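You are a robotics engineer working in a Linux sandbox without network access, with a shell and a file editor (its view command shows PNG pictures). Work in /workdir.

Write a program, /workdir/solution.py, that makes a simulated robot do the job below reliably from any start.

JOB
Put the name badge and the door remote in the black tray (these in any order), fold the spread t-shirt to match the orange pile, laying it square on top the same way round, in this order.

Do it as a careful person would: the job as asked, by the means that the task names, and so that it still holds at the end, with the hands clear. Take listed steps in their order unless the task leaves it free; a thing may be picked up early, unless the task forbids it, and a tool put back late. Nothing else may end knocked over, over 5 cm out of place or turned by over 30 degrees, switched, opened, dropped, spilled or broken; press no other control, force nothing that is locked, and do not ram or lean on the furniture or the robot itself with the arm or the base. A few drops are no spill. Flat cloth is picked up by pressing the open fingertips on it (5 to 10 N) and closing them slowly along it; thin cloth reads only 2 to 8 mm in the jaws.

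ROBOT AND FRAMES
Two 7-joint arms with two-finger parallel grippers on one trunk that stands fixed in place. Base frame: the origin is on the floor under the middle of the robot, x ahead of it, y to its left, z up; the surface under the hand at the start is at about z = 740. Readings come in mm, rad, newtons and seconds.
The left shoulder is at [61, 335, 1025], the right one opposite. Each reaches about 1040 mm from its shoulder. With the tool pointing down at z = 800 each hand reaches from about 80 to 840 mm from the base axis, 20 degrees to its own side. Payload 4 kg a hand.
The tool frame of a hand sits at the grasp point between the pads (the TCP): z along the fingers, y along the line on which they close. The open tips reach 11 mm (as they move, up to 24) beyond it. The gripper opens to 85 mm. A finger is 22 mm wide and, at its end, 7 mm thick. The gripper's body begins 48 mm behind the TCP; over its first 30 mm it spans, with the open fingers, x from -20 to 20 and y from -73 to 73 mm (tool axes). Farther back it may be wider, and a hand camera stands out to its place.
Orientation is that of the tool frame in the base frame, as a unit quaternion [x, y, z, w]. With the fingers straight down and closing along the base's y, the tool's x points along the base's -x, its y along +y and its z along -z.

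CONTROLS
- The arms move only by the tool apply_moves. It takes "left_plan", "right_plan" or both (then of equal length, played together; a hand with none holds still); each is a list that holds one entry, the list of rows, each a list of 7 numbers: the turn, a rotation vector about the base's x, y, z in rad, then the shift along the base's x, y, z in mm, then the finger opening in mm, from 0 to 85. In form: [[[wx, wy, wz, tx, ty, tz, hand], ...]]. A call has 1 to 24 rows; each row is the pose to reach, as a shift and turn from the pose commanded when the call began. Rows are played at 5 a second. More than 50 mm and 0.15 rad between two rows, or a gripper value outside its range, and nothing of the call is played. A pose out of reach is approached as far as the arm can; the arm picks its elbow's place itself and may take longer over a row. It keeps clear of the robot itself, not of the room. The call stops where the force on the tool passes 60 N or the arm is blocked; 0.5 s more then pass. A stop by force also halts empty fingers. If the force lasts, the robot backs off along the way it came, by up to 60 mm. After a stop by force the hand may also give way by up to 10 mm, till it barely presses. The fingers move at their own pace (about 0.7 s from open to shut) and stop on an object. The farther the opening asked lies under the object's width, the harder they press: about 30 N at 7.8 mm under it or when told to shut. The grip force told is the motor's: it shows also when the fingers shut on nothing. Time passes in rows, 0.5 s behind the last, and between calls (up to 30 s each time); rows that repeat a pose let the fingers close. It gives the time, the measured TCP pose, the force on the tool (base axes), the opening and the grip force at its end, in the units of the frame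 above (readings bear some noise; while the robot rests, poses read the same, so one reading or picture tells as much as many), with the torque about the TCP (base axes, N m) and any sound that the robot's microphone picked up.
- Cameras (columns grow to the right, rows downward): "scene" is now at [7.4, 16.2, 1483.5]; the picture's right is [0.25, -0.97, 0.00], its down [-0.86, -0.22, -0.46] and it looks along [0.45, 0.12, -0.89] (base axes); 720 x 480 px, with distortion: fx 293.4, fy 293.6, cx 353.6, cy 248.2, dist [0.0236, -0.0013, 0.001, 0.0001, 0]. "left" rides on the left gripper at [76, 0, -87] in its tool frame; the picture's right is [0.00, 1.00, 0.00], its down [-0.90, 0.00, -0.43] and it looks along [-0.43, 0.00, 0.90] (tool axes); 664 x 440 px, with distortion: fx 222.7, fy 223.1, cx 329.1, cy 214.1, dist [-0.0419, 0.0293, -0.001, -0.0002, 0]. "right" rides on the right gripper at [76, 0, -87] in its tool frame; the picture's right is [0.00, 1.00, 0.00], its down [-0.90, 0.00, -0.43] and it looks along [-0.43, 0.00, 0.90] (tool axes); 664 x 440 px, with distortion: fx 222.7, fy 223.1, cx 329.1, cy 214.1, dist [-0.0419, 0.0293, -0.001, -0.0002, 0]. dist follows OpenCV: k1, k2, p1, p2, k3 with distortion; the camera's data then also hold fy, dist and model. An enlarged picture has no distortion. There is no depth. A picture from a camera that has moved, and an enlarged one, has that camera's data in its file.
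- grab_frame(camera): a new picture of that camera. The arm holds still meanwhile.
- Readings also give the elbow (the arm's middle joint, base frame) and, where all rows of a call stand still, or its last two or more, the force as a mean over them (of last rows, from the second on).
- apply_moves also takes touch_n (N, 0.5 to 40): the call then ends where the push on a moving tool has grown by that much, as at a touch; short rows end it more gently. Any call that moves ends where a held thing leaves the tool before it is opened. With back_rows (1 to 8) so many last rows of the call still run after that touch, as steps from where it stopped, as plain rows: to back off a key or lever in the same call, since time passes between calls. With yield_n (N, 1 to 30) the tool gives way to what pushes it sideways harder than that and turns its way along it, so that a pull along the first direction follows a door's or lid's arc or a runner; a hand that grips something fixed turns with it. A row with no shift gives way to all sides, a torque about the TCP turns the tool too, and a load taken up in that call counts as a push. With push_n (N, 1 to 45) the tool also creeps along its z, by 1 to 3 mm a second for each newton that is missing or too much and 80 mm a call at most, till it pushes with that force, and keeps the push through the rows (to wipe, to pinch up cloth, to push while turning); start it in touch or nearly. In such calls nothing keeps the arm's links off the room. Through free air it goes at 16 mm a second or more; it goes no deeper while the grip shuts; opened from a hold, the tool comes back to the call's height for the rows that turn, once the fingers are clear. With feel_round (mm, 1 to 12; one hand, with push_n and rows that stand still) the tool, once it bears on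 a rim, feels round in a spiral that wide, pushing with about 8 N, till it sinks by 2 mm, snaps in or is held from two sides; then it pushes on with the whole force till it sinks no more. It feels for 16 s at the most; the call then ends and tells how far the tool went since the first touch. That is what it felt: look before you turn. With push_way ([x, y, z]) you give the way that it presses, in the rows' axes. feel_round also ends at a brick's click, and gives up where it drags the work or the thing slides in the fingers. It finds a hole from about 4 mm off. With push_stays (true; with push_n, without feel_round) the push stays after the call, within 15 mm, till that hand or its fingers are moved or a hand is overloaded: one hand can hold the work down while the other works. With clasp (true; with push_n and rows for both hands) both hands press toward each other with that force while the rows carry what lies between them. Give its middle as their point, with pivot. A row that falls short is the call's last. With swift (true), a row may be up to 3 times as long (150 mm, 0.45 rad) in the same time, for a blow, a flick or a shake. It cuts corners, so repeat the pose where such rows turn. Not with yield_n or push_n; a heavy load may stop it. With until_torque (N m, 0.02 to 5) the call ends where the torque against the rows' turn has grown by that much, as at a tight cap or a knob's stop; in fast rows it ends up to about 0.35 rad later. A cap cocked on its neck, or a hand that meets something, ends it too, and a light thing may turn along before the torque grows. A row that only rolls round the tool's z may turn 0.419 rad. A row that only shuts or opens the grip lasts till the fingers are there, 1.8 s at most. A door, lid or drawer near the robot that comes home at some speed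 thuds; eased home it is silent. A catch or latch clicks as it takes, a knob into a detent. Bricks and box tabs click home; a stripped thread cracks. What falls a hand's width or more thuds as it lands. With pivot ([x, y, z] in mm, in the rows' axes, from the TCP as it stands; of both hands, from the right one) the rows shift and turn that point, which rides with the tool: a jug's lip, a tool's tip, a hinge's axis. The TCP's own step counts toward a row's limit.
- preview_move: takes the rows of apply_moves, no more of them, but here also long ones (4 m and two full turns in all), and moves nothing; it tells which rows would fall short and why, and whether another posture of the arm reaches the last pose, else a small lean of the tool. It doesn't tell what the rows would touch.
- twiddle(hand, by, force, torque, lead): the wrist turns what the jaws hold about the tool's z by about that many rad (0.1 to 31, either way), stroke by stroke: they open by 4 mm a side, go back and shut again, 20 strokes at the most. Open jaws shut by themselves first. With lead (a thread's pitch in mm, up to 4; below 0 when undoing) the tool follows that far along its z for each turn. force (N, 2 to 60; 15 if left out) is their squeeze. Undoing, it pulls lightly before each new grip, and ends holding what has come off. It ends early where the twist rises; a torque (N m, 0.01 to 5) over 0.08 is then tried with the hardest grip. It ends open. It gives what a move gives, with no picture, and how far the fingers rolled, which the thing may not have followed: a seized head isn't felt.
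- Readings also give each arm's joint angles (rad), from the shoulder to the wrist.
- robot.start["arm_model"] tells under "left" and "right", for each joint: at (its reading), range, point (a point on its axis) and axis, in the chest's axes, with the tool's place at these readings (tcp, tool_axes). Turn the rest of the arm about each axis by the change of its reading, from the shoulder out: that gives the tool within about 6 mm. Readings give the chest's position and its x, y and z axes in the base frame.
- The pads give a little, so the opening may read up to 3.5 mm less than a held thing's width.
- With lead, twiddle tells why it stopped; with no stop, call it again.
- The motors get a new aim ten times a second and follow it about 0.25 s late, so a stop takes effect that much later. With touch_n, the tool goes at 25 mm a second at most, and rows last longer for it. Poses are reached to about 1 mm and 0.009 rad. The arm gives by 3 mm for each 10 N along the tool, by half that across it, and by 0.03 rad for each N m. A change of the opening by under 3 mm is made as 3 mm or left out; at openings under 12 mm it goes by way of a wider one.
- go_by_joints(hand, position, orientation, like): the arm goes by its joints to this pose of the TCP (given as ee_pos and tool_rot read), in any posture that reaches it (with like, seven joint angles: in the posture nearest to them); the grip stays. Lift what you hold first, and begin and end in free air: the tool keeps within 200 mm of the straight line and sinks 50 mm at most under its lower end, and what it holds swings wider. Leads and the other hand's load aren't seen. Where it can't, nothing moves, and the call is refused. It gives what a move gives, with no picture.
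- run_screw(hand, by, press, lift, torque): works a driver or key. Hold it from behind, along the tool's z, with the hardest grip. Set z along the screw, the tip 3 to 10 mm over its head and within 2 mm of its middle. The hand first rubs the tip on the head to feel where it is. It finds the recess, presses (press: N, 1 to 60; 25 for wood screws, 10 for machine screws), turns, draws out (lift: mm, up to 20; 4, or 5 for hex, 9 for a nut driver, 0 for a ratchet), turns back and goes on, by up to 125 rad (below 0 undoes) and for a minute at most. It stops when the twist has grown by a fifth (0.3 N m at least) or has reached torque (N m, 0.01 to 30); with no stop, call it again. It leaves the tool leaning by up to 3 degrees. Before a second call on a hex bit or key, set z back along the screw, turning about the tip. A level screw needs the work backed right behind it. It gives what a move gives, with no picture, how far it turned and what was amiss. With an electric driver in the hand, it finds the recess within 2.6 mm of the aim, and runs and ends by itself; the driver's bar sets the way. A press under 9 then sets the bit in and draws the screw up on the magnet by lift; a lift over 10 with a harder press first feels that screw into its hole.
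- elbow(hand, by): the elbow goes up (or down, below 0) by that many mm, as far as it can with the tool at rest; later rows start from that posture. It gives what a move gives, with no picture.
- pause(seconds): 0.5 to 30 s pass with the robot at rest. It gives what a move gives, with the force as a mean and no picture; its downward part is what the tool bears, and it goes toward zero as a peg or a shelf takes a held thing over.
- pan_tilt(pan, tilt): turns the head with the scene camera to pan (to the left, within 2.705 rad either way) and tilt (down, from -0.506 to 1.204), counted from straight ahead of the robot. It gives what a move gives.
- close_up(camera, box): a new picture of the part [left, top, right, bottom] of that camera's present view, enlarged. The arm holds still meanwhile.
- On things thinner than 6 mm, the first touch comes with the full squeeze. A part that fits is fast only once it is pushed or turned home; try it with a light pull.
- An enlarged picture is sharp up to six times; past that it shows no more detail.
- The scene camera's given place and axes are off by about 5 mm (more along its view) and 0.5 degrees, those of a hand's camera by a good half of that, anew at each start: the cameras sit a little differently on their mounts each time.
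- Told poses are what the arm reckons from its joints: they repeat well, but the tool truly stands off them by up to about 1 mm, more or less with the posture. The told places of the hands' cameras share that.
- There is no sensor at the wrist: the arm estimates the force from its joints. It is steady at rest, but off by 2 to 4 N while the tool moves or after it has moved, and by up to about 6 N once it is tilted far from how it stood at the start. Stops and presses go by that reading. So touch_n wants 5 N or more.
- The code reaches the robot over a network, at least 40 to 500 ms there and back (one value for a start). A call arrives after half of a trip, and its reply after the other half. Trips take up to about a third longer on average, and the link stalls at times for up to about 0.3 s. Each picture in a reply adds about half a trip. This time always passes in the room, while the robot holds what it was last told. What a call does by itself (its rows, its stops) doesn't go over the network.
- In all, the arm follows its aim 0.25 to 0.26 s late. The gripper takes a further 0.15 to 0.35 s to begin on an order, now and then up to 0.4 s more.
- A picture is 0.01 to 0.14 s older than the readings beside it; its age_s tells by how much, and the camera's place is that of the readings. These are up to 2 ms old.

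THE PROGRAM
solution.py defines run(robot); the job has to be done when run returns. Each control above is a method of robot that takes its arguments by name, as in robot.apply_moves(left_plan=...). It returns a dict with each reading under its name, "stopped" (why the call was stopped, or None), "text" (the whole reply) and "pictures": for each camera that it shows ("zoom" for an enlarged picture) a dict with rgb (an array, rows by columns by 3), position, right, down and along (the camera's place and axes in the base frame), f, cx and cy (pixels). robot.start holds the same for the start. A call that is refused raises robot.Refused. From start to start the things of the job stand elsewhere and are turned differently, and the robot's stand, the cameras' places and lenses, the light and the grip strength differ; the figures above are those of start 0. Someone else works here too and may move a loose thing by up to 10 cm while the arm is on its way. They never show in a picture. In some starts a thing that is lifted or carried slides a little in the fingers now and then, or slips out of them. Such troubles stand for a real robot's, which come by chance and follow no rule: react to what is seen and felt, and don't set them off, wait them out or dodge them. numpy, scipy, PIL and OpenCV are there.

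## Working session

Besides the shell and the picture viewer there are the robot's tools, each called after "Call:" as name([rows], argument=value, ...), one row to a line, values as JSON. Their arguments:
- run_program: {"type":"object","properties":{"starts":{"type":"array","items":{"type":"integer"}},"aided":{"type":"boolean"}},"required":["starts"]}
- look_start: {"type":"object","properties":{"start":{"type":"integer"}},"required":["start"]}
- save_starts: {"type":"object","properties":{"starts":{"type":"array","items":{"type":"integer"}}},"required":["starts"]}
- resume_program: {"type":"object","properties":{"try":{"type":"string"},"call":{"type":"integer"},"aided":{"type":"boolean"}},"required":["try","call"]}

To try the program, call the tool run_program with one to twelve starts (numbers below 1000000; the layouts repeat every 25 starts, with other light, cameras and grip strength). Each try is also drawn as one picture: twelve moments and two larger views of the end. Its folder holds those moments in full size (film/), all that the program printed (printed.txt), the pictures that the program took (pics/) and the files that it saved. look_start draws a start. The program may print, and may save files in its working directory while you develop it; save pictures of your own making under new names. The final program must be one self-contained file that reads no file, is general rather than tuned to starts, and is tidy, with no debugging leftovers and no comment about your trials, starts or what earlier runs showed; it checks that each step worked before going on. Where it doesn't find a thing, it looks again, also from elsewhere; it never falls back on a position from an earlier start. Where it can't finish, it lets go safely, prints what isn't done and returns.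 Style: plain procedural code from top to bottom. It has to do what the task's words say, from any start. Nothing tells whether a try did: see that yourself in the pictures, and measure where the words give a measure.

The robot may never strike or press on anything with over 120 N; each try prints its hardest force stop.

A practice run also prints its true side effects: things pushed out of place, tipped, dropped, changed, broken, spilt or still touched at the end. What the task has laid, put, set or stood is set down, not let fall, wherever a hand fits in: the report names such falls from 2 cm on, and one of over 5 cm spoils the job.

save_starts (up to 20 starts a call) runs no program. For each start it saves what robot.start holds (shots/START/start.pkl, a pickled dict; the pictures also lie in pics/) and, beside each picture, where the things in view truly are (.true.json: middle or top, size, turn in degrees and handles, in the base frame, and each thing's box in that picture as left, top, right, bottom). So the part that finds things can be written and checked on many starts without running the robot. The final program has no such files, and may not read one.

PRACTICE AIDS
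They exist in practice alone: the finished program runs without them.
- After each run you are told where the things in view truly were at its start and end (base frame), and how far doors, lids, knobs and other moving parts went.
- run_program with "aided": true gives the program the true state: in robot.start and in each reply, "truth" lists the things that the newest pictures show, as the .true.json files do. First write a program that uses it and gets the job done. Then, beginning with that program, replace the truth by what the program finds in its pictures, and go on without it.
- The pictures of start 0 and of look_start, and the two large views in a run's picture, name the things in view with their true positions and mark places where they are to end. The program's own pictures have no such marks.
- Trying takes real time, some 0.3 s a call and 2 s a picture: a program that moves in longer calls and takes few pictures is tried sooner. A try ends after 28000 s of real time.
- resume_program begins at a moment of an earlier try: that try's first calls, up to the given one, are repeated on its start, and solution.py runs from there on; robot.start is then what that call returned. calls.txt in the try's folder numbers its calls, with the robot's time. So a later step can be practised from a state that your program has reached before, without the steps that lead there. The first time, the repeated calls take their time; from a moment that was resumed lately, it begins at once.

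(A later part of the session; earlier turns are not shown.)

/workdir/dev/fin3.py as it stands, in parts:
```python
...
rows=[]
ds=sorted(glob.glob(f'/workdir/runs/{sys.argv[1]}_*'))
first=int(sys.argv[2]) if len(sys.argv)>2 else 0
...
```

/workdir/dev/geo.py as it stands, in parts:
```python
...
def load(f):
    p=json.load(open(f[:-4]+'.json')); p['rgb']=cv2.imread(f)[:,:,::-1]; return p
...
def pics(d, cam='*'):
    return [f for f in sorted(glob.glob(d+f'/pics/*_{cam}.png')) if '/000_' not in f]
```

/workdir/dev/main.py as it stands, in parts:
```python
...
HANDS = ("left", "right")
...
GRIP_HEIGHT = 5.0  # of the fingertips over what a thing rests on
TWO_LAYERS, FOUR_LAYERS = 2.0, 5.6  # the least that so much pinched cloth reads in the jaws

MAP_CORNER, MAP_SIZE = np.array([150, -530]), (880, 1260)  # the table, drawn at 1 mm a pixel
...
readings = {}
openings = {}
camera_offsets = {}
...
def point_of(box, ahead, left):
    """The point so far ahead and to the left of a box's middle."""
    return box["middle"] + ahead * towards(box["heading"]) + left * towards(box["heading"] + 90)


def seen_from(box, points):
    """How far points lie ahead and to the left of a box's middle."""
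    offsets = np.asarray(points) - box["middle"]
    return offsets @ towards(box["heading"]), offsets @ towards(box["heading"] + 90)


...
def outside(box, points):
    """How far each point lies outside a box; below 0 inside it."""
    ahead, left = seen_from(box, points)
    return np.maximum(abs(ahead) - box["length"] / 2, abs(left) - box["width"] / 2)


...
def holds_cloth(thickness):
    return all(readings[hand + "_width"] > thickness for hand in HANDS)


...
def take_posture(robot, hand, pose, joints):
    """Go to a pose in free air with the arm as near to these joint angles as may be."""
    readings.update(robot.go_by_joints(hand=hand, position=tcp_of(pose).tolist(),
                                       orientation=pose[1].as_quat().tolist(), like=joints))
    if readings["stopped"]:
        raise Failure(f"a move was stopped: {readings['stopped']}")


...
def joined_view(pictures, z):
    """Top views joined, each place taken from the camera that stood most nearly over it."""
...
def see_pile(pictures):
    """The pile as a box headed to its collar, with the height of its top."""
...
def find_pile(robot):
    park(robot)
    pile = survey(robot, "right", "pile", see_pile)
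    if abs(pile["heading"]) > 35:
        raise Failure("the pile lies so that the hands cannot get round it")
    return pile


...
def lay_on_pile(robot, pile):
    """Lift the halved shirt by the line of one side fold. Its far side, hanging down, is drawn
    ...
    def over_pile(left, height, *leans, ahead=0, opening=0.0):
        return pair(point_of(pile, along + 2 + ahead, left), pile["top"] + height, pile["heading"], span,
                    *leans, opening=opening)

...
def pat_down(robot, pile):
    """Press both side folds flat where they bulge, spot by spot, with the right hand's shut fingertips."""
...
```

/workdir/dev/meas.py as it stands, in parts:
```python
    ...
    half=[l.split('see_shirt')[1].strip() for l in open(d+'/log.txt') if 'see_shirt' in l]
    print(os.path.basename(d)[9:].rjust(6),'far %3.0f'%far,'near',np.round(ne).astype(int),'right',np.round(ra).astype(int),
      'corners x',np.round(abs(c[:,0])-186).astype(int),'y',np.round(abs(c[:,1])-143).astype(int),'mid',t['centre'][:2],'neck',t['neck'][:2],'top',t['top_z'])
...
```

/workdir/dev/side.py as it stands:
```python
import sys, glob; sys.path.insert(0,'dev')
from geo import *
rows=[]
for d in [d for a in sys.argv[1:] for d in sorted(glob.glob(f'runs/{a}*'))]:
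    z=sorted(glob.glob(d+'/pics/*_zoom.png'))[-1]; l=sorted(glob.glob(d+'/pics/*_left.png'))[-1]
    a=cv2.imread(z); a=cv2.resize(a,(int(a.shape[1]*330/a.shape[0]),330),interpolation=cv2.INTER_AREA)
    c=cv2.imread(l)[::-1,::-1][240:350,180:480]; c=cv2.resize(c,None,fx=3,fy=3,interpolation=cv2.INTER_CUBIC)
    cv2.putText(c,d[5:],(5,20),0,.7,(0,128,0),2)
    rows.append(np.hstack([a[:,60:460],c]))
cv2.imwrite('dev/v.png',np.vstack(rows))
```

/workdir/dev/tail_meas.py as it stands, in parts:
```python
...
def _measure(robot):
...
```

View /workdir/dev/v.png

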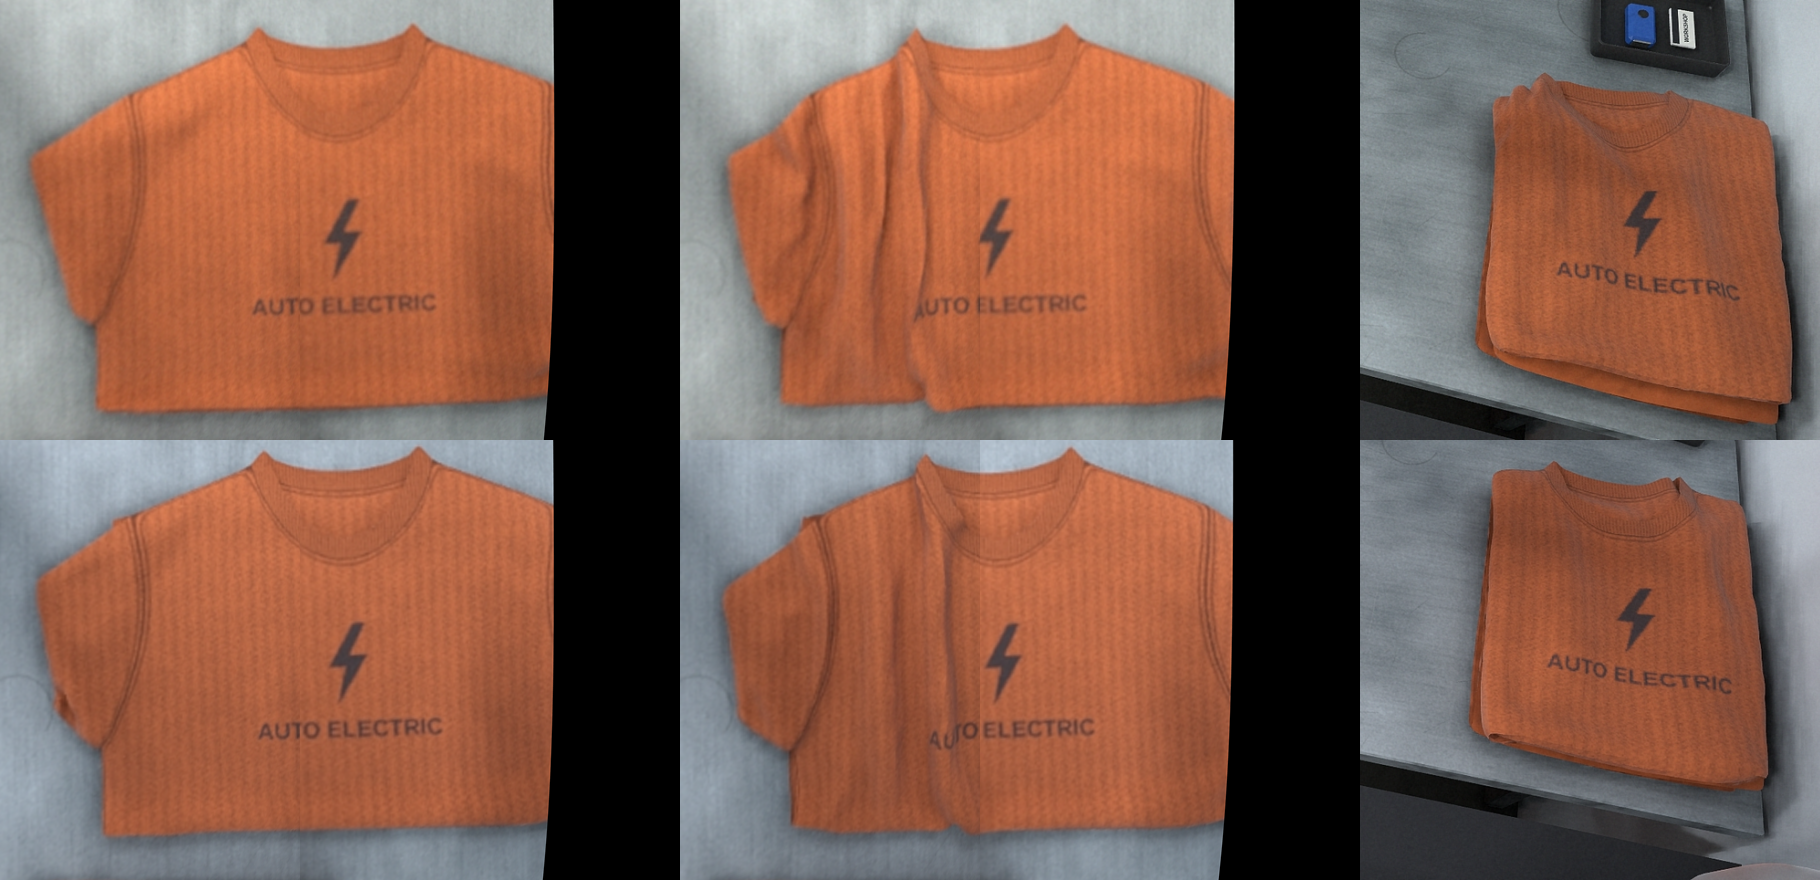

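```bash
cd /workdir; for s in 6055 17617; do grep "see_shirt\|see_pile\|pinch" runs/032_start$s/log.txt; sed -n 86,95p runs/032_start$s/calls.txt | tr '\n' ';'; grep "push_n" runs/032_start$s/log.txt | cut -c1-20 | tr '\n' ';'; echo; done
```

```text
76 see_shirt (587,183) h91.7 705x494
97 see_pile (408,-334) h0.0 360x289 top 771
110 see_shirt (586,183) h91.8 703x493
122 pinch True
148 see_pile (408,-334) h0.0 358x289 top 772
163 see_shirt (557,44) h92.5 379x493
188 pinch False
204 see_shirt (552,44) h90.4 377x462
224 pinch True
309 see_pile (426,-326) h2.4 373x298 top 803
86 161.2 s grab_frame;87 162.7 s apply_moves;88 162.9 s grab_frame;89 167.4 s apply_moves;90 168.9 s apply_moves;91 180.9 s apply_moves;92 185.6 s apply_moves;93 187.6 s apply_moves;94 193.5 s go_by_joints;95 197.3 s go_by_joints;116 play 4 {'push_n';122 play 8 {'push_n';169 play 4 {'push_n';181 play 14 {'push_n;186 play 13 {'push_n;211 play 4 {'push_n';224 play 16 {'push_n;
81 see_shirt (596,190) h91.6 708x493
105 see_pile (401,-330) h0.0 361x288 top 766
119 see_shirt (592,190) h91.5 696x492
134 pinch True
162 see_pile (402,-330) h0.0 360x288 top 766
176 see_shirt (563,62) h91.7 372x491
203 pinch False
218 see_shirt (555,62) h91.3 373x457
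236 pinch True
319 see_pile (393,-319) h1.1 372x277 top 797
86 173.8 s grab_frame;87 175.5 s apply_moves;88 175.7 s grab_frame;89 181.1 s apply_moves;90 182.7 s apply_moves;91 196.6 s apply_moves;92 201.3 s apply_moves;93 203.4 s apply_moves;94 208.5 s go_by_joints;95 212.2 s go_by_joints;125 play 4 {'push_n';134 play 8 {'push_n';183 play 4 {'push_n';197 play 14 {'push_n;201 play 13 {'push_n;224 play 4 {'push_n';236 play 16 {'push_n;
```

```bash
cd /workdir; python3 - <<'EOF'
s=open('dev/main.py').read()
assert s.count('along + 2 + ahead')==1
s=s.replace('along + 2 + ahead','along - 4 + ahead')
open('dev/main.py','w').write(s)
EOF
cat > dev/tail_go.py <<'EOF'


FOUR_LAYERS = 3.0
def run(robot):
    global find_shirt, pinch
    readings.update(robot.start)
    openings.update(dict.fromkeys(HANDS, 0))
    camera_offsets.update(dict.fromkeys(HANDS, 0.0))
    if readings["clock"] < 190:
        pile = {"middle": np.array([408., -334]), "heading": 0, "length": 358, "width": 289, "top": 772}
        shirt = {"middle": np.array([557., 44]), "heading": 92.5, "length": 379, "width": 493}
    else:
        pile = {"middle": np.array([402., -330]), "heading": 0, "length": 360, "width": 288, "top": 766}
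        shirt = {"middle": np.array([563., 62]), "heading": 91.7, "length": 372, "width": 491}
    find_shirt = lambda robot: shirt
    pinch = lambda *a: True
    lay_on_pile(robot, pile)
    pat_down(robot, pile)
    find_pile(robot)
    _measure(robot)
EOF
cat dev/main.py dev/tail_log.py dev/tail_meas.py dev/tail_go.py > solution.py
```

```text
(no output)
```

Call:
resume_program(try="032_start6055", call=91, aided=true)

```text
start 6055: the program ran to its end; ended at 291 s after 55 calls; force stops 0; side effects: none; picture: runs/033_start6055/film.png
truly, at the start (base frame, mm): name badge middle [640.0, -216.0, 746.0], turned -73.0 degrees; black tray top [724.0, -368.0, 744.0], turned -89.0 degrees; door remote middle [750.0, -220.0, 748.0], turned -42.0 degrees; orange t-shirt middle [592.0, 205.0, 742.0], its own corners (two of the hem, then the upper outer ends) [[353.0, -168.0, 742.0], [850.0, -155.0, 742.0], [949.0, 397.0, 741.0], [225.0, 378.0, 741.0]], the middle of its top edge [583.0, 519.0, 742.0], 100% lying open; folded orange t-shirt middle [406.0, -329.0, 769.0], turned -89.0 degrees; folded orange t-shirt middle [411.0, -322.0, 750.0], turned -91.0 degrees; black tray middle [724.0, -368.0, 754.0], turned -89.0 degrees
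truly, at the end (base frame, mm): name badge middle [726.0, -399.0, 750.0], turned 1.0 degrees; black tray top [724.0, -368.0, 744.0], turned -89.0 degrees; door remote middle [720.0, -348.0, 752.0], turned 1.0 degrees; orange t-shirt middle [389.0, -329.0, 791.0], its own corners (two of the hem, then the upper outer ends) [[528.0, -269.0, 781.0], [505.0, -322.0, 780.0], [448.0, -244.0, 780.0], [462.0, -357.0, 790.0]], the middle of its top edge [567.0, -349.0, 781.0], 28% lying open; folded orange t-shirt middle [406.0, -329.0, 769.0], turned -89.0 degrees; folded orange t-shirt middle [411.0, -322.0, 750.0], turned -91.0 degrees
```

Call:
resume_program(try="032_start17617", call=91, aided=true)

```text
start 17617: the program ran to its end; ended at 306 s after 55 calls; force stops 0; side effects: none; picture: runs/034_start17617/film.png
truly, at the start (base frame, mm): name badge middle [660.0, -218.0, 746.0], turned -116.0 degrees; black tray top [747.0, -378.0, 744.0], turned -103.0 degrees; door remote middle [746.0, -220.0, 748.0], turned -52.0 degrees; orange t-shirt middle [592.0, 205.0, 742.0], its own corners (two of the hem, then the upper outer ends) [[353.0, -168.0, 742.0], [850.0, -155.0, 742.0], [949.0, 397.0, 741.0], [225.0, 378.0, 741.0]], the middle of its top edge [583.0, 519.0, 742.0], 100% lying open; folded orange t-shirt middle [406.0, -329.0, 769.0], turned -89.0 degrees; folded orange t-shirt middle [411.0, -322.0, 750.0], turned -91.0 degrees; black tray middle [747.0, -378.0, 754.0], turned -103.0 degrees
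truly, at the end (base frame, mm): name badge middle [741.0, -403.0, 750.0], turned 168.0 degrees; black tray top [747.0, -378.0, 744.0], turned -103.0 degrees; door remote middle [764.0, -345.0, 752.0], turned -13.0 degrees; orange t-shirt middle [380.0, -328.0, 791.0], its own corners (two of the hem, then the upper outer ends) [[530.0, -278.0, 781.0], [504.0, -333.0, 780.0], [442.0, -254.0, 780.0], [438.0, -367.0, 790.0]], the middle of its top edge [562.0, -330.0, 781.0], 28% lying open; folded orange t-shirt middle [406.0, -329.0, 769.0], turned -89.0 degrees; folded orange t-shirt middle [411.0, -322.0, 750.0], turned -91.0 degrees
```

```bash
cd /workdir; cp dev/main_v3.py solution.py; python3 dev/meas.py 033 | head -2;  python3 dev/meas.py 034 | head -2; grep -o " r tip.* g " runs/033*/log.txt runs/034*/log.txt | grep -o "start[0-9]*\| w [0-9.]*" | uniq | head -60 | tr '\n' ' '; python3 dev/side.py 033 034
```

```text
  6055 far  -0 near [-16 -14 -10  -4   1] right [-8  0  1  1 -1] corners x [-15   3 -31 -40] y [-15 -34 -10  -8] mid [389.0, -329.0] neck [567.0, -349.0] top 818.0
           |  | (402,-329) h-0.2 370x278 top 801
 17617 far  -5 near [ 4  0  3 12 12] right [-14  -8  -9 -10  -7] corners x [ -5  -4 -38 -46] y [-11 -25  -4  -2] mid [380.0, -328.0] neck [562.0, -330.0] top 816.0
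           |  | (392,-324) h-0.2 374x277 top 800
start6055  w 4.5 start6055  w 4.5 start6055  w 4.0 start6055  w 4.0 start6055  w 4.0 start6055  w 3.5 start6055  w 40.0 start6055  w 39.7 start6055  w 39.7 start6055  w 0.0 start6055  w 0.0 start6055  w 0.0 start6055  w 0.0 start6055  w 0.0 start6055  w 0.0 start6055  w 0.0 start6055  w 0.0 start6055  w 0.0 start6055  w 0.0 start6055  w 0.0 start6055  w 0.0 start6055  w 0.0 start6055  w 0.0 start6055  w 0.0 start6055  w 0.0 start6055  w 0.0 start6055  w 0.0 start6055  w 0.0 start6055  w 0.0 start6055  w 0.0 
```

View /workdir/dev/v.png

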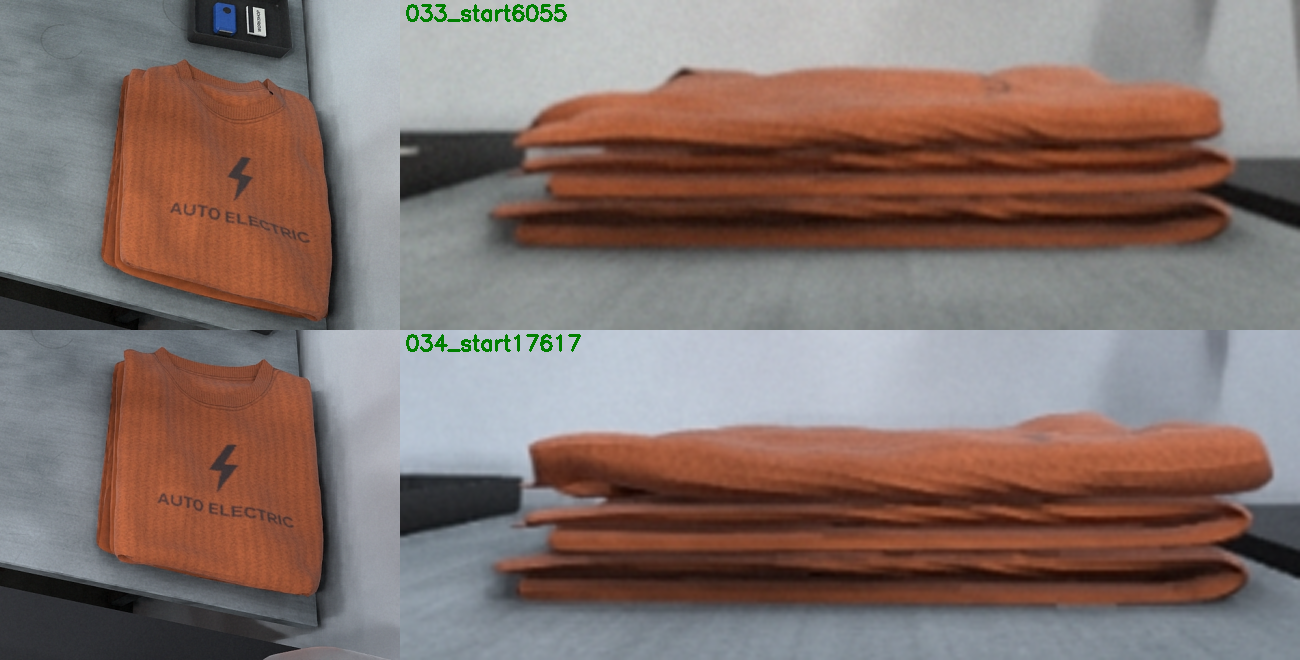

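```bash
cd /workdir; for r in runs/024* runs/030* runs/032*; do grep -A2 "play 8 {'push_n': 7" $r/log.txt | grep -o " w [0-9.]*" | tr '\n' ' ' | tr -s ' '; echo -n "|"; done; echo; python3 - <<'EOF'
s=open('dev/main.py').read()
def rep(a,b,n=1):
    global s
    assert s.count(a)==n,(a,s.count(a))
    s=s.replace(a,b)
rep('''TWO_LAYERS, FOUR_LAYERS = 2.0, 5.6  # the least that so much pinched cloth reads in the jaws
''','''# The least that a good pinch reads in the jaws (left, right). At the side of the halved shirt the left hand
# needs all four layers; by the right hand they are joined at the waist fold, so two will do.
WAIST_PINCH, SIDE_PINCH = np.array([2.0, 2.0]), np.array([5.6, 3.0])
''')
rep('''    return all(readings[hand + "_width"] > thickness for hand in HANDS)''','''    return all(readings[hand + "_width"] > least for hand, least in zip(HANDS, thickness))''')
rep('TWO_LAYERS','WAIST_PINCH',3)
rep('FOUR_LAYERS','SIDE_PINCH',5)
open('dev/main.py','w').write(s)
EOF
awk 'length>120' dev/main.py; python3 -m pyflakes dev/main.py; sed -n '/^def lay_on_pile/,$p' dev/main.py; cp dev/main.py solution.py
```

```text
 w 5.2 w 4.0 | w 3.6 w 4.8 | w 5.2 w 6.4 | w 3.6 w 3.6 | w 4.3 w 6.5 | w 4.8 w 3.6 | w 5.2 w 7.2 | w 3.9 w 3.6 | w 4.4 w 4.8 | w 4.3 w 4.0 | w 3.6 w 3.6 | w 4.8 w 7.2 | w 4.5 w 3.9 | w 4.0 w 3.5 |
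def lay_on_pile(robot, pile):
    """Lift the halved shirt by the line of one side fold. Its far side, hanging down, is drawn
    across the pile and stays there; the middle is then laid back over it, and the near side
    ends up underneath."""
    half = pile["width"] / 2
    for attempt in range(3):
        shirt = find_shirt(robot)
        if abs(shirt["length"] - pile["length"]) > 60:
            raise Failure("the shirt did not fold in half")
        fold_line = half + 1 - 4 * attempt
        waist, shoulder = 20 - shirt["length"] / 2 + 8 * attempt, shirt["length"] / 2 - 74 - 8 * attempt
        along, span = (waist + shoulder) / 2, shoulder - waist

        def over_shirt(left, z, *leans, opening=0.0):
            return pair(point_of(shirt, along, left), z, shirt["heading"], span, *leans, opening=opening)

        if pinch(robot, over_shirt(fold_line, TABLE + 16, opening=min(75 + 10 * attempt, OPEN)), SIDE_PINCH):
            break
    else:
        raise Failure("the shirt could not be pinched at its side")

    def over_pile(left, height, *leans, ahead=0, opening=0.0):
        return pair(point_of(pile, along - 4 + ahead, left), pile["top"] + height, pile["heading"], span,
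                    *leans, opening=opening)

    hanging = TABLE + fold_line + shirt["width"] / 2 + 92
    height = hanging - pile["top"]
    midway = (point_of(shirt, along, -10) + point_of(pile, along + 30, half + 96)) / 2
    carry_cloth(robot, SIDE_PINCH, 25, over_shirt(fold_line - 10, TABLE + 60),
                over_shirt(fold_line - 90, TABLE + 210, (10, 0), (10, 5)))
    carry_cloth(robot, SIDE_PINCH, 28, over_shirt(-10, hanging, (45, 0), (25, 5)))
    carry_cloth(robot, SIDE_PINCH, 28,
                pair(midway, hanging, (shirt["heading"] + pile["heading"]) / 2, span, (45, 15), (12, 10)),
                over_pile(half + 96, height, (45, 20), (-5, 15), ahead=30))
    turning_height = fold_line + half + 65
    carry_cloth(robot, SIDE_PINCH, 20, over_pile(half - 14, height - 10, (50, 20), (0, 8)),
                over_pile(46 - half, turning_height, (50, 20), (20, -5)))
    move(robot, over_pile(46 - half, turning_height - 75, (50, 20), (26, -5)),
         over_pile(0, half + 8, (45, 15), (32, 0)), step=18)
    move(robot, over_pile(half - 32, 33, (40, 10), (35, 0)), step=18)
    set_fingers(robot, HANDS, 40)
    move(robot, over_pile(half + 36, 129, (40, 10), (35, 0), opening=40), step=40)


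def pat_down(robot, pile):
    """Press both side folds flat where they bulge, spot by spot, with the right hand's shut fingertips."""
    rise(robot, HANDS, 80)
    take_posture(robot, "left", lookout((570, 200), 430), ELBOW_UP["left"])
    shares = np.linspace(0.1, -0.42, 4)
    for side, lean, way in ((1, 15, shares), (-1, 33, shares[::-1])):
        for share in way:
            spot = point_of(pile, share * pile["length"], side * (pile["width"] / 2 - 32))
            above = np.array([*spot, pile["top"] + 70]), attitude(pile["heading"], lean, -15), 0
            move(robot, {"right": above})
            try_move(robot, {"right": raised(above, -65)}, touch_n=10)
            move(robot, {"right": above})
    rise(robot, ["right"], 130)
    set_fingers(robot, ["right"], OPEN)


def check_fold(robot, pile):
    """The pile must have grown in height and kept its outline."""
    grown = find_pile(robot)
    if grown["top"] < pile["top"] + 4 or outside(pile, grown["outline"]).max() > 25:
        raise Failure("the shirt does not lie square on the pile")


def fold_shirt(robot):
    gauge_cameras(robot, find_shirt(robot))
    halve_shirt(robot, find_pile(robot))
    pile = find_pile(robot)
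    lay_on_pile(robot, pile)
    pat_down(robot, pile)
    check_fold(robot, pile)


# ---------------------------------------------------------------- the job

def let_go(robot):
    """Lower what the hands hold till it rests, open them and take them up."""
    holding = [hand for hand in HANDS if openings[hand] == 0]
    if holding:
        drop = min(pose_of(hand)[0][2] for hand in holding) - TABLE - 8
        try_move(robot, {hand: raised(pose_of(hand), -drop) for hand in holding}, touch_n=8)
        set_fingers(robot, holding, 45)
    try_move(robot, {hand: raised(pose_of(hand), max(TABLE + 220 - pose_of(hand)[0][2], 0)) for hand in HANDS})


def run(robot):
    readings.update(robot.start)
    openings.update(dict.fromkeys(HANDS, OPEN))
    camera_offsets.update(dict.fromkeys(HANDS, 0.0))
    to_do = [("put the badge and the remote in the tray", fill_tray), ("fold the shirt onto the pile", fold_shirt)]
    try:
        park(robot)
        while to_do:
            to_do[0][1](robot)
            to_do.pop(0)
    except (Failure, robot.Refused) as trouble:
        print(f"Not done: {'; '.join(name for name, _ in to_do)} ({trouble}).")
        let_go(robot)
    else:
        print("The badge and the remote are in the tray, and the shirt is folded on the pile.")
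python3.13: No module named pyflakes
```

Call:
run_program(starts=[20016,21018,22019,23020,24021,25022,26023,27024,28000,29001,30002,31003])

```text
start 20016: the program ran to its end; ended at 274 s after 135 calls; force stops 0; side effects: none; picture: runs/035_start20016/film.png
truly, at the start (base frame, mm): name badge middle [646.0, -244.0, 746.0], turned -113.0 degrees; black tray top [682.0, -380.0, 744.0], turned -90.0 degrees; door remote middle [773.0, -203.0, 748.0], turned -84.0 degrees; orange t-shirt middle [592.0, 205.0, 742.0], its own corners (two of the hem, then the upper outer ends) [[353.0, -168.0, 742.0], [850.0, -155.0, 742.0], [949.0, 397.0, 741.0], [225.0, 378.0, 741.0]], the middle of its top edge [583.0, 519.0, 742.0], 100% lying open; folded orange t-shirt middle [406.0, -329.0, 769.0], turned -89.0 degrees; folded orange t-shirt middle [411.0, -322.0, 750.0], turned -91.0 degrees; black tray middle [682.0, -380.0, 754.0], turned -90.0 degrees
truly, at the end (base frame, mm): name badge middle [682.0, -408.0, 750.0], turned -179.0 degrees; black tray top [682.0, -380.0, 744.0], turned -90.0 degrees; door remote middle [683.0, -349.0, 752.0], turned 180.0 degrees; orange t-shirt middle [389.0, -329.0, 790.0], its own corners (two of the hem, then the upper outer ends) [[540.0, -271.0, 781.0], [540.0, -359.0, 781.0], [444.0, -261.0, 780.0], [448.0, -361.0, 787.0]], the middle of its top edge [564.0, -340.0, 782.0], 28% lying open; black tray middle [682.0, -380.0, 754.0], turned -90.0 degrees; folded orange t-shirt middle [406.0, -329.0, 769.0], turned -89.0 degrees; folded orange t-shirt middle [411.0, -322.0, 750.0], turned -91.0 degrees
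The badge and the remote are in the tray, and the shirt is folded on the pile.

start 21018: the program ran to its end; ended at 257 s after 134 calls; force stops 0; side effects: none; picture: runs/035_start21018/film.png
truly, at the start (base frame, mm): name badge middle [697.0, -233.0, 746.0], turned -124.0 degrees; black tray top [709.0, -382.0, 744.0], turned -80.0 degrees; door remote middle [779.0, -229.0, 748.0], turned -103.0 degrees; orange t-shirt middle [592.0, 205.0, 742.0], its own corners (two of the hem, then the upper outer ends) [[353.0, -169.0, 742.0], [850.0, -156.0, 742.0], [949.0, 397.0, 741.0], [225.0, 378.0, 741.0]], the middle of its top edge [583.0, 518.0, 742.0], 100% lying open; folded orange t-shirt middle [406.0, -329.0, 769.0], turned -89.0 degrees; folded orange t-shirt middle [411.0, -323.0, 750.0], turned -91.0 degrees; black tray middle [709.0, -382.0, 754.0], turned -80.0 degrees
truly, at the end (base frame, mm): name badge middle [709.0, -409.0, 750.0], turned -170.0 degrees; black tray top [709.0, -382.0, 744.0], turned -80.0 degrees; door remote middle [707.0, -349.0, 752.0], turned -169.0 degrees; orange t-shirt middle [393.0, -327.0, 790.0], its own corners (two of the hem, then the upper outer ends) [[532.0, -281.0, 781.0], [526.0, -345.0, 786.0], [463.0, -262.0, 780.0], [449.0, -366.0, 793.0]], the middle of its top edge [571.0, -331.0, 781.0], 29% lying open; black tray middle [709.0, -382.0, 754.0], turned -80.0 degrees; folded orange t-shirt middle [406.0, -329.0, 769.0], turned -89.0 degrees; folded orange t-shirt middle [411.0, -323.0, 750.0], turned -91.0 degrees
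The badge and the remote are in the tray, and the shirt is folded on the pile.

start 22019: the program ran to its end; ended at 265 s after 136 calls; force stops 0; side effects: none; picture: runs/035_start22019/film.png
truly, at the start (base frame, mm): name badge middle [650.0, -200.0, 746.0], turned -84.0 degrees; black tray top [705.0, -381.0, 744.0], turned -96.0 degrees; door remote middle [745.0, -209.0, 748.0], turned -52.0 degrees; orange t-shirt middle [592.0, 205.0, 742.0], its own corners (two of the hem, then the upper outer ends) [[353.0, -168.0, 742.0], [850.0, -155.0, 742.0], [949.0, 397.0, 741.0], [225.0, 378.0, 741.0]], the middle of its top edge [583.0, 519.0, 742.0], 100% lying open; folded orange t-shirt middle [406.0, -329.0, 769.0], turned -89.0 degrees; folded orange t-shirt middle [411.0, -322.0, 750.0], turned -91.0 degrees; black tray middle [705.0, -381.0, 754.0], turned -96.0 degrees
truly, at the end (base frame, mm): name badge middle [707.0, -407.0, 750.0], turned 173.0 degrees; black tray top [705.0, -381.0, 744.0], turned -96.0 degrees; door remote middle [718.0, -347.0, 752.0], turned -6.0 degrees; orange t-shirt middle [381.0, -325.0, 792.0], its own corners (two of the hem, then the upper outer ends) [[526.0, -282.0, 781.0], [517.0, -331.0, 786.0], [437.0, -237.0, 780.0], [438.0, -370.0, 789.0]], the middle of its top edge [560.0, -342.0, 781.0], 27% lying open; black tray middle [705.0, -381.0, 754.0], turned -96.0 degrees; folded orange t-shirt middle [406.0, -329.0, 769.0], turned -89.0 degrees; folded orange t-shirt middle [411.0, -322.0, 750.0], turned -91.0 degrees
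The badge and the remote are in the tray, and the shirt is folded on the pile.

start 23020: the program ran to its end; ended at 265 s after 134 calls; force stops 0; side effects: none; picture: runs/035_start23020/film.png
truly, at the start (base frame, mm): name badge middle [642.0, -222.0, 746.0], turned -115.0 degrees; black tray top [736.0, -375.0, 744.0], turned -91.0 degrees; door remote middle [734.0, -229.0, 748.0], turned -39.0 degrees; orange t-shirt middle [592.0, 205.0, 742.0], its own corners (two of the hem, then the upper outer ends) [[353.0, -168.0, 742.0], [850.0, -155.0, 742.0], [949.0, 397.0, 741.0], [225.0, 378.0, 741.0]], the middle of its top edge [583.0, 519.0, 742.0], 100% lying open; folded orange t-shirt middle [406.0, -329.0, 769.0], turned -89.0 degrees; folded orange t-shirt middle [411.0, -322.0, 750.0], turned -91.0 degrees; black tray middle [736.0, -375.0, 754.0], turned -91.0 degrees
truly, at the end (base frame, mm): name badge middle [711.0, -400.0, 750.0], turned 179.0 degrees; black tray top [736.0, -375.0, 744.0], turned -91.0 degrees; door remote middle [727.0, -339.0, 752.0], turned 0.0 degrees; orange t-shirt middle [384.0, -326.0, 790.0], its own corners (two of the hem, then the upper outer ends) [[540.0, -276.0, 780.0], [524.0, -350.0, 781.0], [439.0, -260.0, 780.0], [432.0, -369.0, 788.0]], the middle of its top edge [566.0, -321.0, 781.0], 29% lying open; black tray middle [736.0, -375.0, 754.0], turned -91.0 degrees; folded orange t-shirt middle [406.0, -329.0, 769.0], turned -89.0 degrees; folded orange t-shirt middle [411.0, -322.0, 750.0], turned -91.0 degrees
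The badge and the remote are in the tray, and the shirt is folded on the pile.

start 24021: the program ran to its end; ended at 309 s after 134 calls; force stops 0; side effects: none; picture: runs/035_start24021/film.png
truly, at the start (base frame, mm): name badge middle [705.0, -231.0, 746.0], turned -125.0 degrees; black tray top [697.0, -382.0, 744.0], turned -94.0 degrees; door remote middle [772.0, -239.0, 748.0], turned -84.0 degrees; orange t-shirt middle [592.0, 205.0, 742.0], its own corners (two of the hem, then the upper outer ends) [[353.0, -168.0, 742.0], [850.0, -155.0, 742.0], [949.0, 397.0, 741.0], [225.0, 378.0, 741.0]], the middle of its top edge [583.0, 519.0, 742.0], 100% lying open; folded orange t-shirt middle [406.0, -329.0, 769.0], turned -89.0 degrees; folded orange t-shirt middle [411.0, -322.0, 750.0], turned -91.0 degrees; black tray middle [697.0, -382.0, 754.0], turned -94.0 degrees
truly, at the end (base frame, mm): name badge middle [697.0, -410.0, 750.0], turned 177.0 degrees; black tray top [697.0, -382.0, 744.0], turned -94.0 degrees; door remote middle [695.0, -350.0, 752.0], turned 176.0 degrees; orange t-shirt middle [385.0, -332.0, 790.0], its own corners (two of the hem, then the upper outer ends) [[482.0, -294.0, 797.0], [526.0, -358.0, 781.0], [446.0, -264.0, 780.0], [442.0, -383.0, 793.0]], the middle of its top edge [566.0, -325.0, 781.0], 28% lying open; black tray middle [697.0, -382.0, 754.0], turned -94.0 degrees; folded orange t-shirt middle [406.0, -329.0, 769.0], turned -89.0 degrees; folded orange t-shirt middle [411.0, -322.0, 750.0], turned -91.0 degrees
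The badge and the remote are in the tray, and the shirt is folded on the pile.

start 25022: the program ran to its end; ended at 265 s after 134 calls; force stops 0; side effects: none; picture: runs/035_start25022/film.png
truly, at the start (base frame, mm): name badge middle [652.0, -208.0, 746.0], turned -99.0 degrees; black tray top [700.0, -385.0, 744.0], turned -96.0 degrees; door remote middle [724.0, -200.0, 748.0], turned -56.0 degrees; orange t-shirt middle [592.0, 205.0, 742.0], its own corners (two of the hem, then the upper outer ends) [[353.0, -168.0, 742.0], [850.0, -155.0, 742.0], [949.0, 397.0, 741.0], [225.0, 378.0, 741.0]], the middle of its top edge [583.0, 519.0, 742.0], 100% lying open; folded orange t-shirt middle [406.0, -329.0, 769.0], turned -89.0 degrees; folded orange t-shirt middle [411.0, -322.0, 750.0], turned -91.0 degrees; black tray middle [700.0, -385.0, 754.0], turned -96.0 degrees
truly, at the end (base frame, mm): name badge middle [705.0, -411.0, 750.0], turned 174.0 degrees; black tray top [700.0, -385.0, 744.0], turned -96.0 degrees; door remote middle [718.0, -353.0, 752.0], turned -6.0 degrees; orange t-shirt middle [392.0, -323.0, 791.0], its own corners (two of the hem, then the upper outer ends) [[543.0, -255.0, 781.0], [538.0, -341.0, 781.0], [448.0, -250.0, 780.0], [446.0, -356.0, 797.0]], the middle of its top edge [569.0, -333.0, 783.0], 28% lying open; black tray middle [700.0, -385.0, 754.0], turned -96.0 degrees; folded orange t-shirt middle [406.0, -329.0, 769.0], turned -89.0 degrees; folded orange t-shirt middle [411.0, -323.0, 750.0], turned -91.0 degrees
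The badge and the remote are in the tray, and the shirt is folded on the pile.

start 26023: the program ran to its end; ended at 279 s after 134 calls; force stops 0; side effects: none; picture: runs/035_start26023/film.png
truly, at the start (base frame, mm): name badge middle [692.0, -241.0, 746.0], turned -105.0 degrees; black tray top [744.0, -391.0, 744.0], turned -89.0 degrees; door remote middle [777.0, -213.0, 748.0], turned -52.0 degrees; orange t-shirt middle [592.0, 205.0, 742.0], its own corners (two of the hem, then the upper outer ends) [[353.0, -168.0, 742.0], [850.0, -155.0, 742.0], [949.0, 397.0, 741.0], [225.0, 378.0, 741.0]], the middle of its top edge [583.0, 519.0, 742.0], 100% lying open; folded orange t-shirt middle [406.0, -329.0, 769.0], turned -89.0 degrees; folded orange t-shirt middle [411.0, -322.0, 750.0], turned -91.0 degrees; black tray middle [744.0, -391.0, 754.0], turned -89.0 degrees
truly, at the end (base frame, mm): name badge middle [740.0, -419.0, 750.0], turned 180.0 degrees; black tray top [744.0, -391.0, 744.0], turned -90.0 degrees; door remote middle [747.0, -356.0, 752.0], turned 0.0 degrees; orange t-shirt middle [390.0, -322.0, 791.0], its own corners (two of the hem, then the upper outer ends) [[543.0, -281.0, 781.0], [529.0, -341.0, 781.0], [438.0, -251.0, 780.0], [447.0, -349.0, 789.0]], the middle of its top edge [568.0, -334.0, 781.0], 28% lying open; folded orange t-shirt middle [406.0, -329.0, 769.0], turned -89.0 degrees; black tray middle [744.0, -391.0, 754.0], turned -90.0 degrees; folded orange t-shirt middle [411.0, -322.0, 750.0], turned -91.0 degrees
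The badge and the remote are in the tray, and the shirt is folded on the pile.

start 27024: the program ran to its end; ended at 313 s after 134 calls; force stops 0; side effects: none; picture: runs/035_start27024/film.png
truly, at the start (base frame, mm): name badge middle [678.0, -234.0, 746.0], turned -101.0 degrees; black tray top [699.0, -370.0, 744.0], turned -94.0 degrees; door remote middle [778.0, -202.0, 748.0], turned -56.0 degrees; orange t-shirt middle [592.0, 205.0, 742.0], its own corners (two of the hem, then the upper outer ends) [[353.0, -169.0, 742.0], [850.0, -156.0, 742.0], [949.0, 397.0, 741.0], [225.0, 378.0, 741.0]], the middle of its top edge [583.0, 518.0, 742.0], 100% lying open; folded orange t-shirt middle [406.0, -329.0, 769.0], turned -89.0 degrees; folded orange t-shirt middle [411.0, -323.0, 750.0], turned -91.0 degrees; black tray middle [699.0, -370.0, 754.0], turned -94.0 degrees
truly, at the end (base frame, mm): name badge middle [695.0, -398.0, 750.0], turned 176.0 degrees; black tray top [699.0, -370.0, 744.0], turned -94.0 degrees; door remote middle [715.0, -339.0, 752.0], turned -3.0 degrees; orange t-shirt middle [382.0, -327.0, 791.0], its own corners (two of the hem, then the upper outer ends) [[544.0, -281.0, 781.0], [519.0, -352.0, 780.0], [429.0, -264.0, 780.0], [436.0, -356.0, 788.0]], the middle of its top edge [557.0, -337.0, 781.0], 28% lying open; black tray middle [699.0, -370.0, 754.0], turned -94.0 degrees; folded orange t-shirt middle [406.0, -329.0, 769.0], turned -89.0 degrees; folded orange t-shirt middle [411.0, -323.0, 750.0], turned -91.0 degrees
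The badge and the remote are in the tray, and the shirt is folded on the pile.

start 28000: the program ran to its end; ended at 269 s after 134 calls; force stops 0; side effects: none; picture: runs/035_start28000/film.png
truly, at the start (base frame, mm): name badge middle [680.0, -245.0, 746.0], turned -134.0 degrees; black tray top [700.0, -387.0, 744.0], turned -85.0 degrees; door remote middle [776.0, -242.0, 748.0], turned -44.0 degrees; orange t-shirt middle [592.0, 205.0, 742.0], its own corners (two of the hem, then the upper outer ends) [[353.0, -168.0, 742.0], [850.0, -155.0, 742.0], [949.0, 397.0, 741.0], [225.0, 378.0, 741.0]], the middle of its top edge [583.0, 519.0, 742.0], 100% lying open; folded orange t-shirt middle [406.0, -329.0, 769.0], turned -89.0 degrees; folded orange t-shirt middle [411.0, -322.0, 750.0], turned -91.0 degrees; black tray middle [700.0, -387.0, 754.0], turned -85.0 degrees
truly, at the end (base frame, mm): name badge middle [701.0, -413.0, 750.0], turned -174.0 degrees; black tray top [700.0, -387.0, 744.0], turned -85.0 degrees; door remote middle [688.0, -352.0, 752.0], turned 7.0 degrees; orange t-shirt middle [390.0, -325.0, 791.0], its own corners (two of the hem, then the upper outer ends) [[543.0, -271.0, 781.0], [527.0, -351.0, 780.0], [441.0, -257.0, 780.0], [443.0, -357.0, 787.0]], the middle of its top edge [569.0, -329.0, 781.0], 28% lying open; black tray middle [700.0, -387.0, 754.0], turned -85.0 degrees; folded orange t-shirt middle [406.0, -329.0, 769.0], turned -89.0 degrees; folded orange t-shirt middle [411.0, -323.0, 750.0], turned -91.0 degrees
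The badge and the remote are in the tray, and the shirt is folded on the pile.

start 29001: the program ran to its end; ended at 278 s after 134 calls; force stops 0; side effects: none; picture: runs/035_start29001/film.png
truly, at the start (base frame, mm): name badge middle [681.0, -210.0, 746.0], turned -73.0 degrees; black tray top [716.0, -382.0, 744.0], turned -97.0 degrees; door remote middle [769.0, -205.0, 748.0], turned -37.0 degrees; orange t-shirt middle [592.0, 205.0, 742.0], its own corners (two of the hem, then the upper outer ends) [[353.0, -168.0, 742.0], [850.0, -155.0, 742.0], [949.0, 397.0, 741.0], [225.0, 378.0, 741.0]], the middle of its top edge [583.0, 519.0, 742.0], 100% lying open; folded orange t-shirt middle [406.0, -329.0, 769.0], turned -89.0 degrees; folded orange t-shirt middle [411.0, -322.0, 750.0], turned -91.0 degrees; black tray middle [716.0, -382.0, 754.0], turned -97.0 degrees
truly, at the end (base frame, mm): name badge middle [713.0, -408.0, 750.0], turned -6.0 degrees; black tray top [716.0, -382.0, 744.0], turned -97.0 degrees; door remote middle [723.0, -356.0, 752.0], turned -7.0 degrees; orange t-shirt middle [392.0, -329.0, 791.0], its own corners (two of the hem, then the upper outer ends) [[540.0, -281.0, 781.0], [531.0, -356.0, 781.0], [459.0, -268.0, 780.0], [446.0, -359.0, 788.0]], the middle of its top edge [572.0, -326.0, 781.0], 28% lying open; black tray middle [716.0, -382.0, 754.0], turned -97.0 degrees; folded orange t-shirt middle [406.0, -329.0, 769.0], turned -89.0 degrees; folded orange t-shirt middle [411.0, -322.0, 750.0], turned -91.0 degrees
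The badge and the remote are in the tray, and the shirt is folded on the pile.

start 30002: the program ran to its end; ended at 301 s after 134 calls; force stops 0; side effects: none; picture: runs/035_start30002/film.png
truly, at the start (base frame, mm): name badge middle [663.0, -201.0, 746.0], turned -109.0 degrees; black tray top [752.0, -373.0, 744.0], turned -96.0 degrees; door remote middle [759.0, -198.0, 748.0], turned -86.0 degrees; orange t-shirt middle [592.0, 205.0, 742.0], its own corners (two of the hem, then the upper outer ends) [[353.0, -168.0, 742.0], [850.0, -155.0, 742.0], [949.0, 397.0, 741.0], [225.0, 378.0, 741.0]], the middle of its top edge [583.0, 519.0, 742.0], 100% lying open; folded orange t-shirt middle [406.0, -329.0, 769.0], turned -89.0 degrees; folded orange t-shirt middle [411.0, -322.0, 750.0], turned -91.0 degrees
truly, at the end (base frame, mm): name badge middle [753.0, -399.0, 750.0], turned 174.0 degrees; black tray top [752.0, -373.0, 744.0], turned -96.0 degrees; door remote middle [769.0, -340.0, 752.0], turned 174.0 degrees; orange t-shirt middle [389.0, -323.0, 791.0], its own corners (two of the hem, then the upper outer ends) [[532.0, -263.0, 781.0], [508.0, -324.0, 786.0], [457.0, -247.0, 780.0], [450.0, -351.0, 789.0]], the middle of its top edge [574.0, -333.0, 781.0], 29% lying open; black tray middle [752.0, -373.0, 754.0], turned -96.0 degrees; folded orange t-shirt middle [406.0, -329.0, 769.0], turned -89.0 degrees; folded orange t-shirt middle [411.0, -323.0, 750.0], turned -91.0 degrees
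The badge and the remote are in the tray, and the shirt is folded on the pile.

start 31003: the program ran to its end; ended at 284 s after 134 calls; force stops 0; side effects: none; picture: runs/035_start31003/film.png
truly, at the start (base frame, mm): name badge middle [645.0, -240.0, 746.0], turned -94.0 degrees; black tray top [679.0, -370.0, 744.0], turned -89.0 degrees; door remote middle [758.0, -209.0, 748.0], turned -33.0 degrees; orange t-shirt middle [592.0, 205.0, 742.0], its own corners (two of the hem, then the upper outer ends) [[353.0, -168.0, 742.0], [850.0, -155.0, 742.0], [949.0, 397.0, 741.0], [225.0, 378.0, 741.0]], the middle of its top edge [583.0, 519.0, 742.0], 100% lying open; folded orange t-shirt middle [406.0, -329.0, 769.0], turned -89.0 degrees; folded orange t-shirt middle [411.0, -322.0, 750.0], turned -91.0 degrees; black tray middle [679.0, -370.0, 754.0], turned -89.0 degrees
truly, at the end (base frame, mm): name badge middle [681.0, -395.0, 750.0], turned -179.0 degrees; black tray top [679.0, -370.0, 744.0], turned -89.0 degrees; door remote middle [680.0, -331.0, 752.0], turned 2.0 degrees; orange t-shirt middle [384.0, -326.0, 791.0], its own corners (two of the hem, then the upper outer ends) [[528.0, -287.0, 781.0], [532.0, -353.0, 781.0], [450.0, -256.0, 780.0], [424.0, -370.0, 789.0]], the middle of its top edge [562.0, -327.0, 781.0], 28% lying open; black tray middle [679.0, -370.0, 754.0], turned -89.0 degrees; folded orange t-shirt middle [406.0, -329.0, 769.0], turned -89.0 degrees; folded orange t-shirt middle [411.0, -323.0, 750.0], turned -91.0 degrees
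The badge and the remote are in the tray, and the shirt is folded on the pile.
```

```bash
cd /workdir; cat > dev/fin5.py <<'EOF'
import sys, glob, os; sys.path.insert(0,'/workdir/dev')
from geo import *
import main as M
# the pile before and after, seen by the same camera: edges of the new top against those of the old one
def L(fs):
    P=[load(f) for f in fs]
    for p in P:
        for k in ('position','right','down','along'): p[k]=np.array(p[k])
    return P
ims=[]
for d in sorted(glob.glob(f'/workdir/runs/{sys.argv[1]}_*')):
    fs=pics(d,'right'); A,B=L(fs[-6:-3]),L(fs[-3:])
    a,b=M.see_pile(A),M.see_pile(B)
    ah,le=M.seen_from(a,b['outline']); l,w=a['length']/2,a['width']/2
    near=[-ah[abs(le-y)<6].min()-l for y in (110,0,-110)]
    right=[-le[abs(ah-x)<6].min()-w for x in (-130,0,120)]
    left=[le[abs(ah-x)<6].max()-w for x in (-130,0,120)]
    print(os.path.basename(d)[9:],'pile %.0fx%.0f new %.0fx%.0f turn %.1f rise %.0f'%(a['length'],a['width'],b['length'],b['width'],b['heading']-a['heading'],b['top']-a['top']),
      'far %3.0f'%(ah.max()-l),'near',np.round(near).astype(int),'right',np.round(right).astype(int),'left',np.round(left).astype(int),'out %.0f'%M.outside(a,b['outline']).max())
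    v,_=M.joined_view(B,b['top']); v=np.clip(v,0,255).astype('u1')[:,:,::-1].copy()
    cs=[M.point_of(a,i*l,j*w)-M.MAP_CORNER for i,j in ((1,1),(1,-1),(-1,-1),(-1,1))]
    cv2.polylines(v,[np.round(cs).astype('i4')],True,(0,255,0),1)
    v=np.ascontiguousarray(v[10:400,30:490].transpose(1,0,2)[::-1,::-1])
    cv2.putText(v,os.path.basename(d),(5,20),0,.6,(0,255,0),2); ims.append(v)
while len(ims)%4: ims.append(ims[0]*0)
cv2.imwrite('/workdir/dev/v.png',np.vstack([np.hstack(ims[i:i+4]) for i in range(0,len(ims),4)]))
EOF
python3 dev/fin5.py 035
```

```text
20016 pile 360x288 new 363x282 turn -0.2 rise 31 far  -4 near [-4 -4  0] right [-12  -6  -8] left [ 0 -2 -2] out 6
21018 pile 360x288 new 365x282 turn 0.8 rise 31 far   1 near [ 4 -6 -3] right [-16 -10 -18] left [-1  0  2] out 4
22019 pile 358x284 new 367x267 turn -0.2 rise 34 far  -6 near [8 8 4] right [-24 -18 -18] left [ 0 -4 -2] out 14
23020 pile 356x283 new 367x275 turn 0.8 rise 31 far  -1 near [14  0 -4] right [-11 -14 -13] left [-2  0  2] out 14
24021 pile 359x287 new 363x278 turn 0.2 rise 32 far  -0 near [ 2  0 -4] right [-12 -10 -12] left [-2 -4  0] out 4
25022 pile 359x286 new 355x268 turn 0.0 rise 38 far  -2 near [-10  -8 -10] right [-23 -20 -24] left [-2 -2 -2] out 0
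26023 pile 359x286 new 356x269 turn -0.3 rise 34 far  -2 near [-6 -6 -4] right [-19 -18 -18] left [-2 -2 -2] out -2
27024 pile 361x290 new 369x281 turn 0.0 rise 34 far  -4 near [2 2 6] right [-10 -10 -12] left [-2 -4 -2] out 12
28000 pile 363x289 new 361x273 turn 0.1 rise 36 far  -2 near [-4 -6 -5] right [-19 -17 -18] left [-1 -2  0] out -0
29001 pile 359x287 new 361x277 turn 0.0 rise 32 far   2 near [-4 -6 -4] right [-12 -10 -12] left [-2 -4 -2] out 2
30002 pile 361x288 new 372x269 turn 0.0 rise 37 far   4 near [ 2  0 -2] right [-26 -20 -22] left [-2  0 -2] out 6
31003 pile 361x289 new 369x279 turn 0.0 rise 31 far  -6 near [12  6  0] right [-17 -12 -10] left [ 0 -4  0] out 12
```

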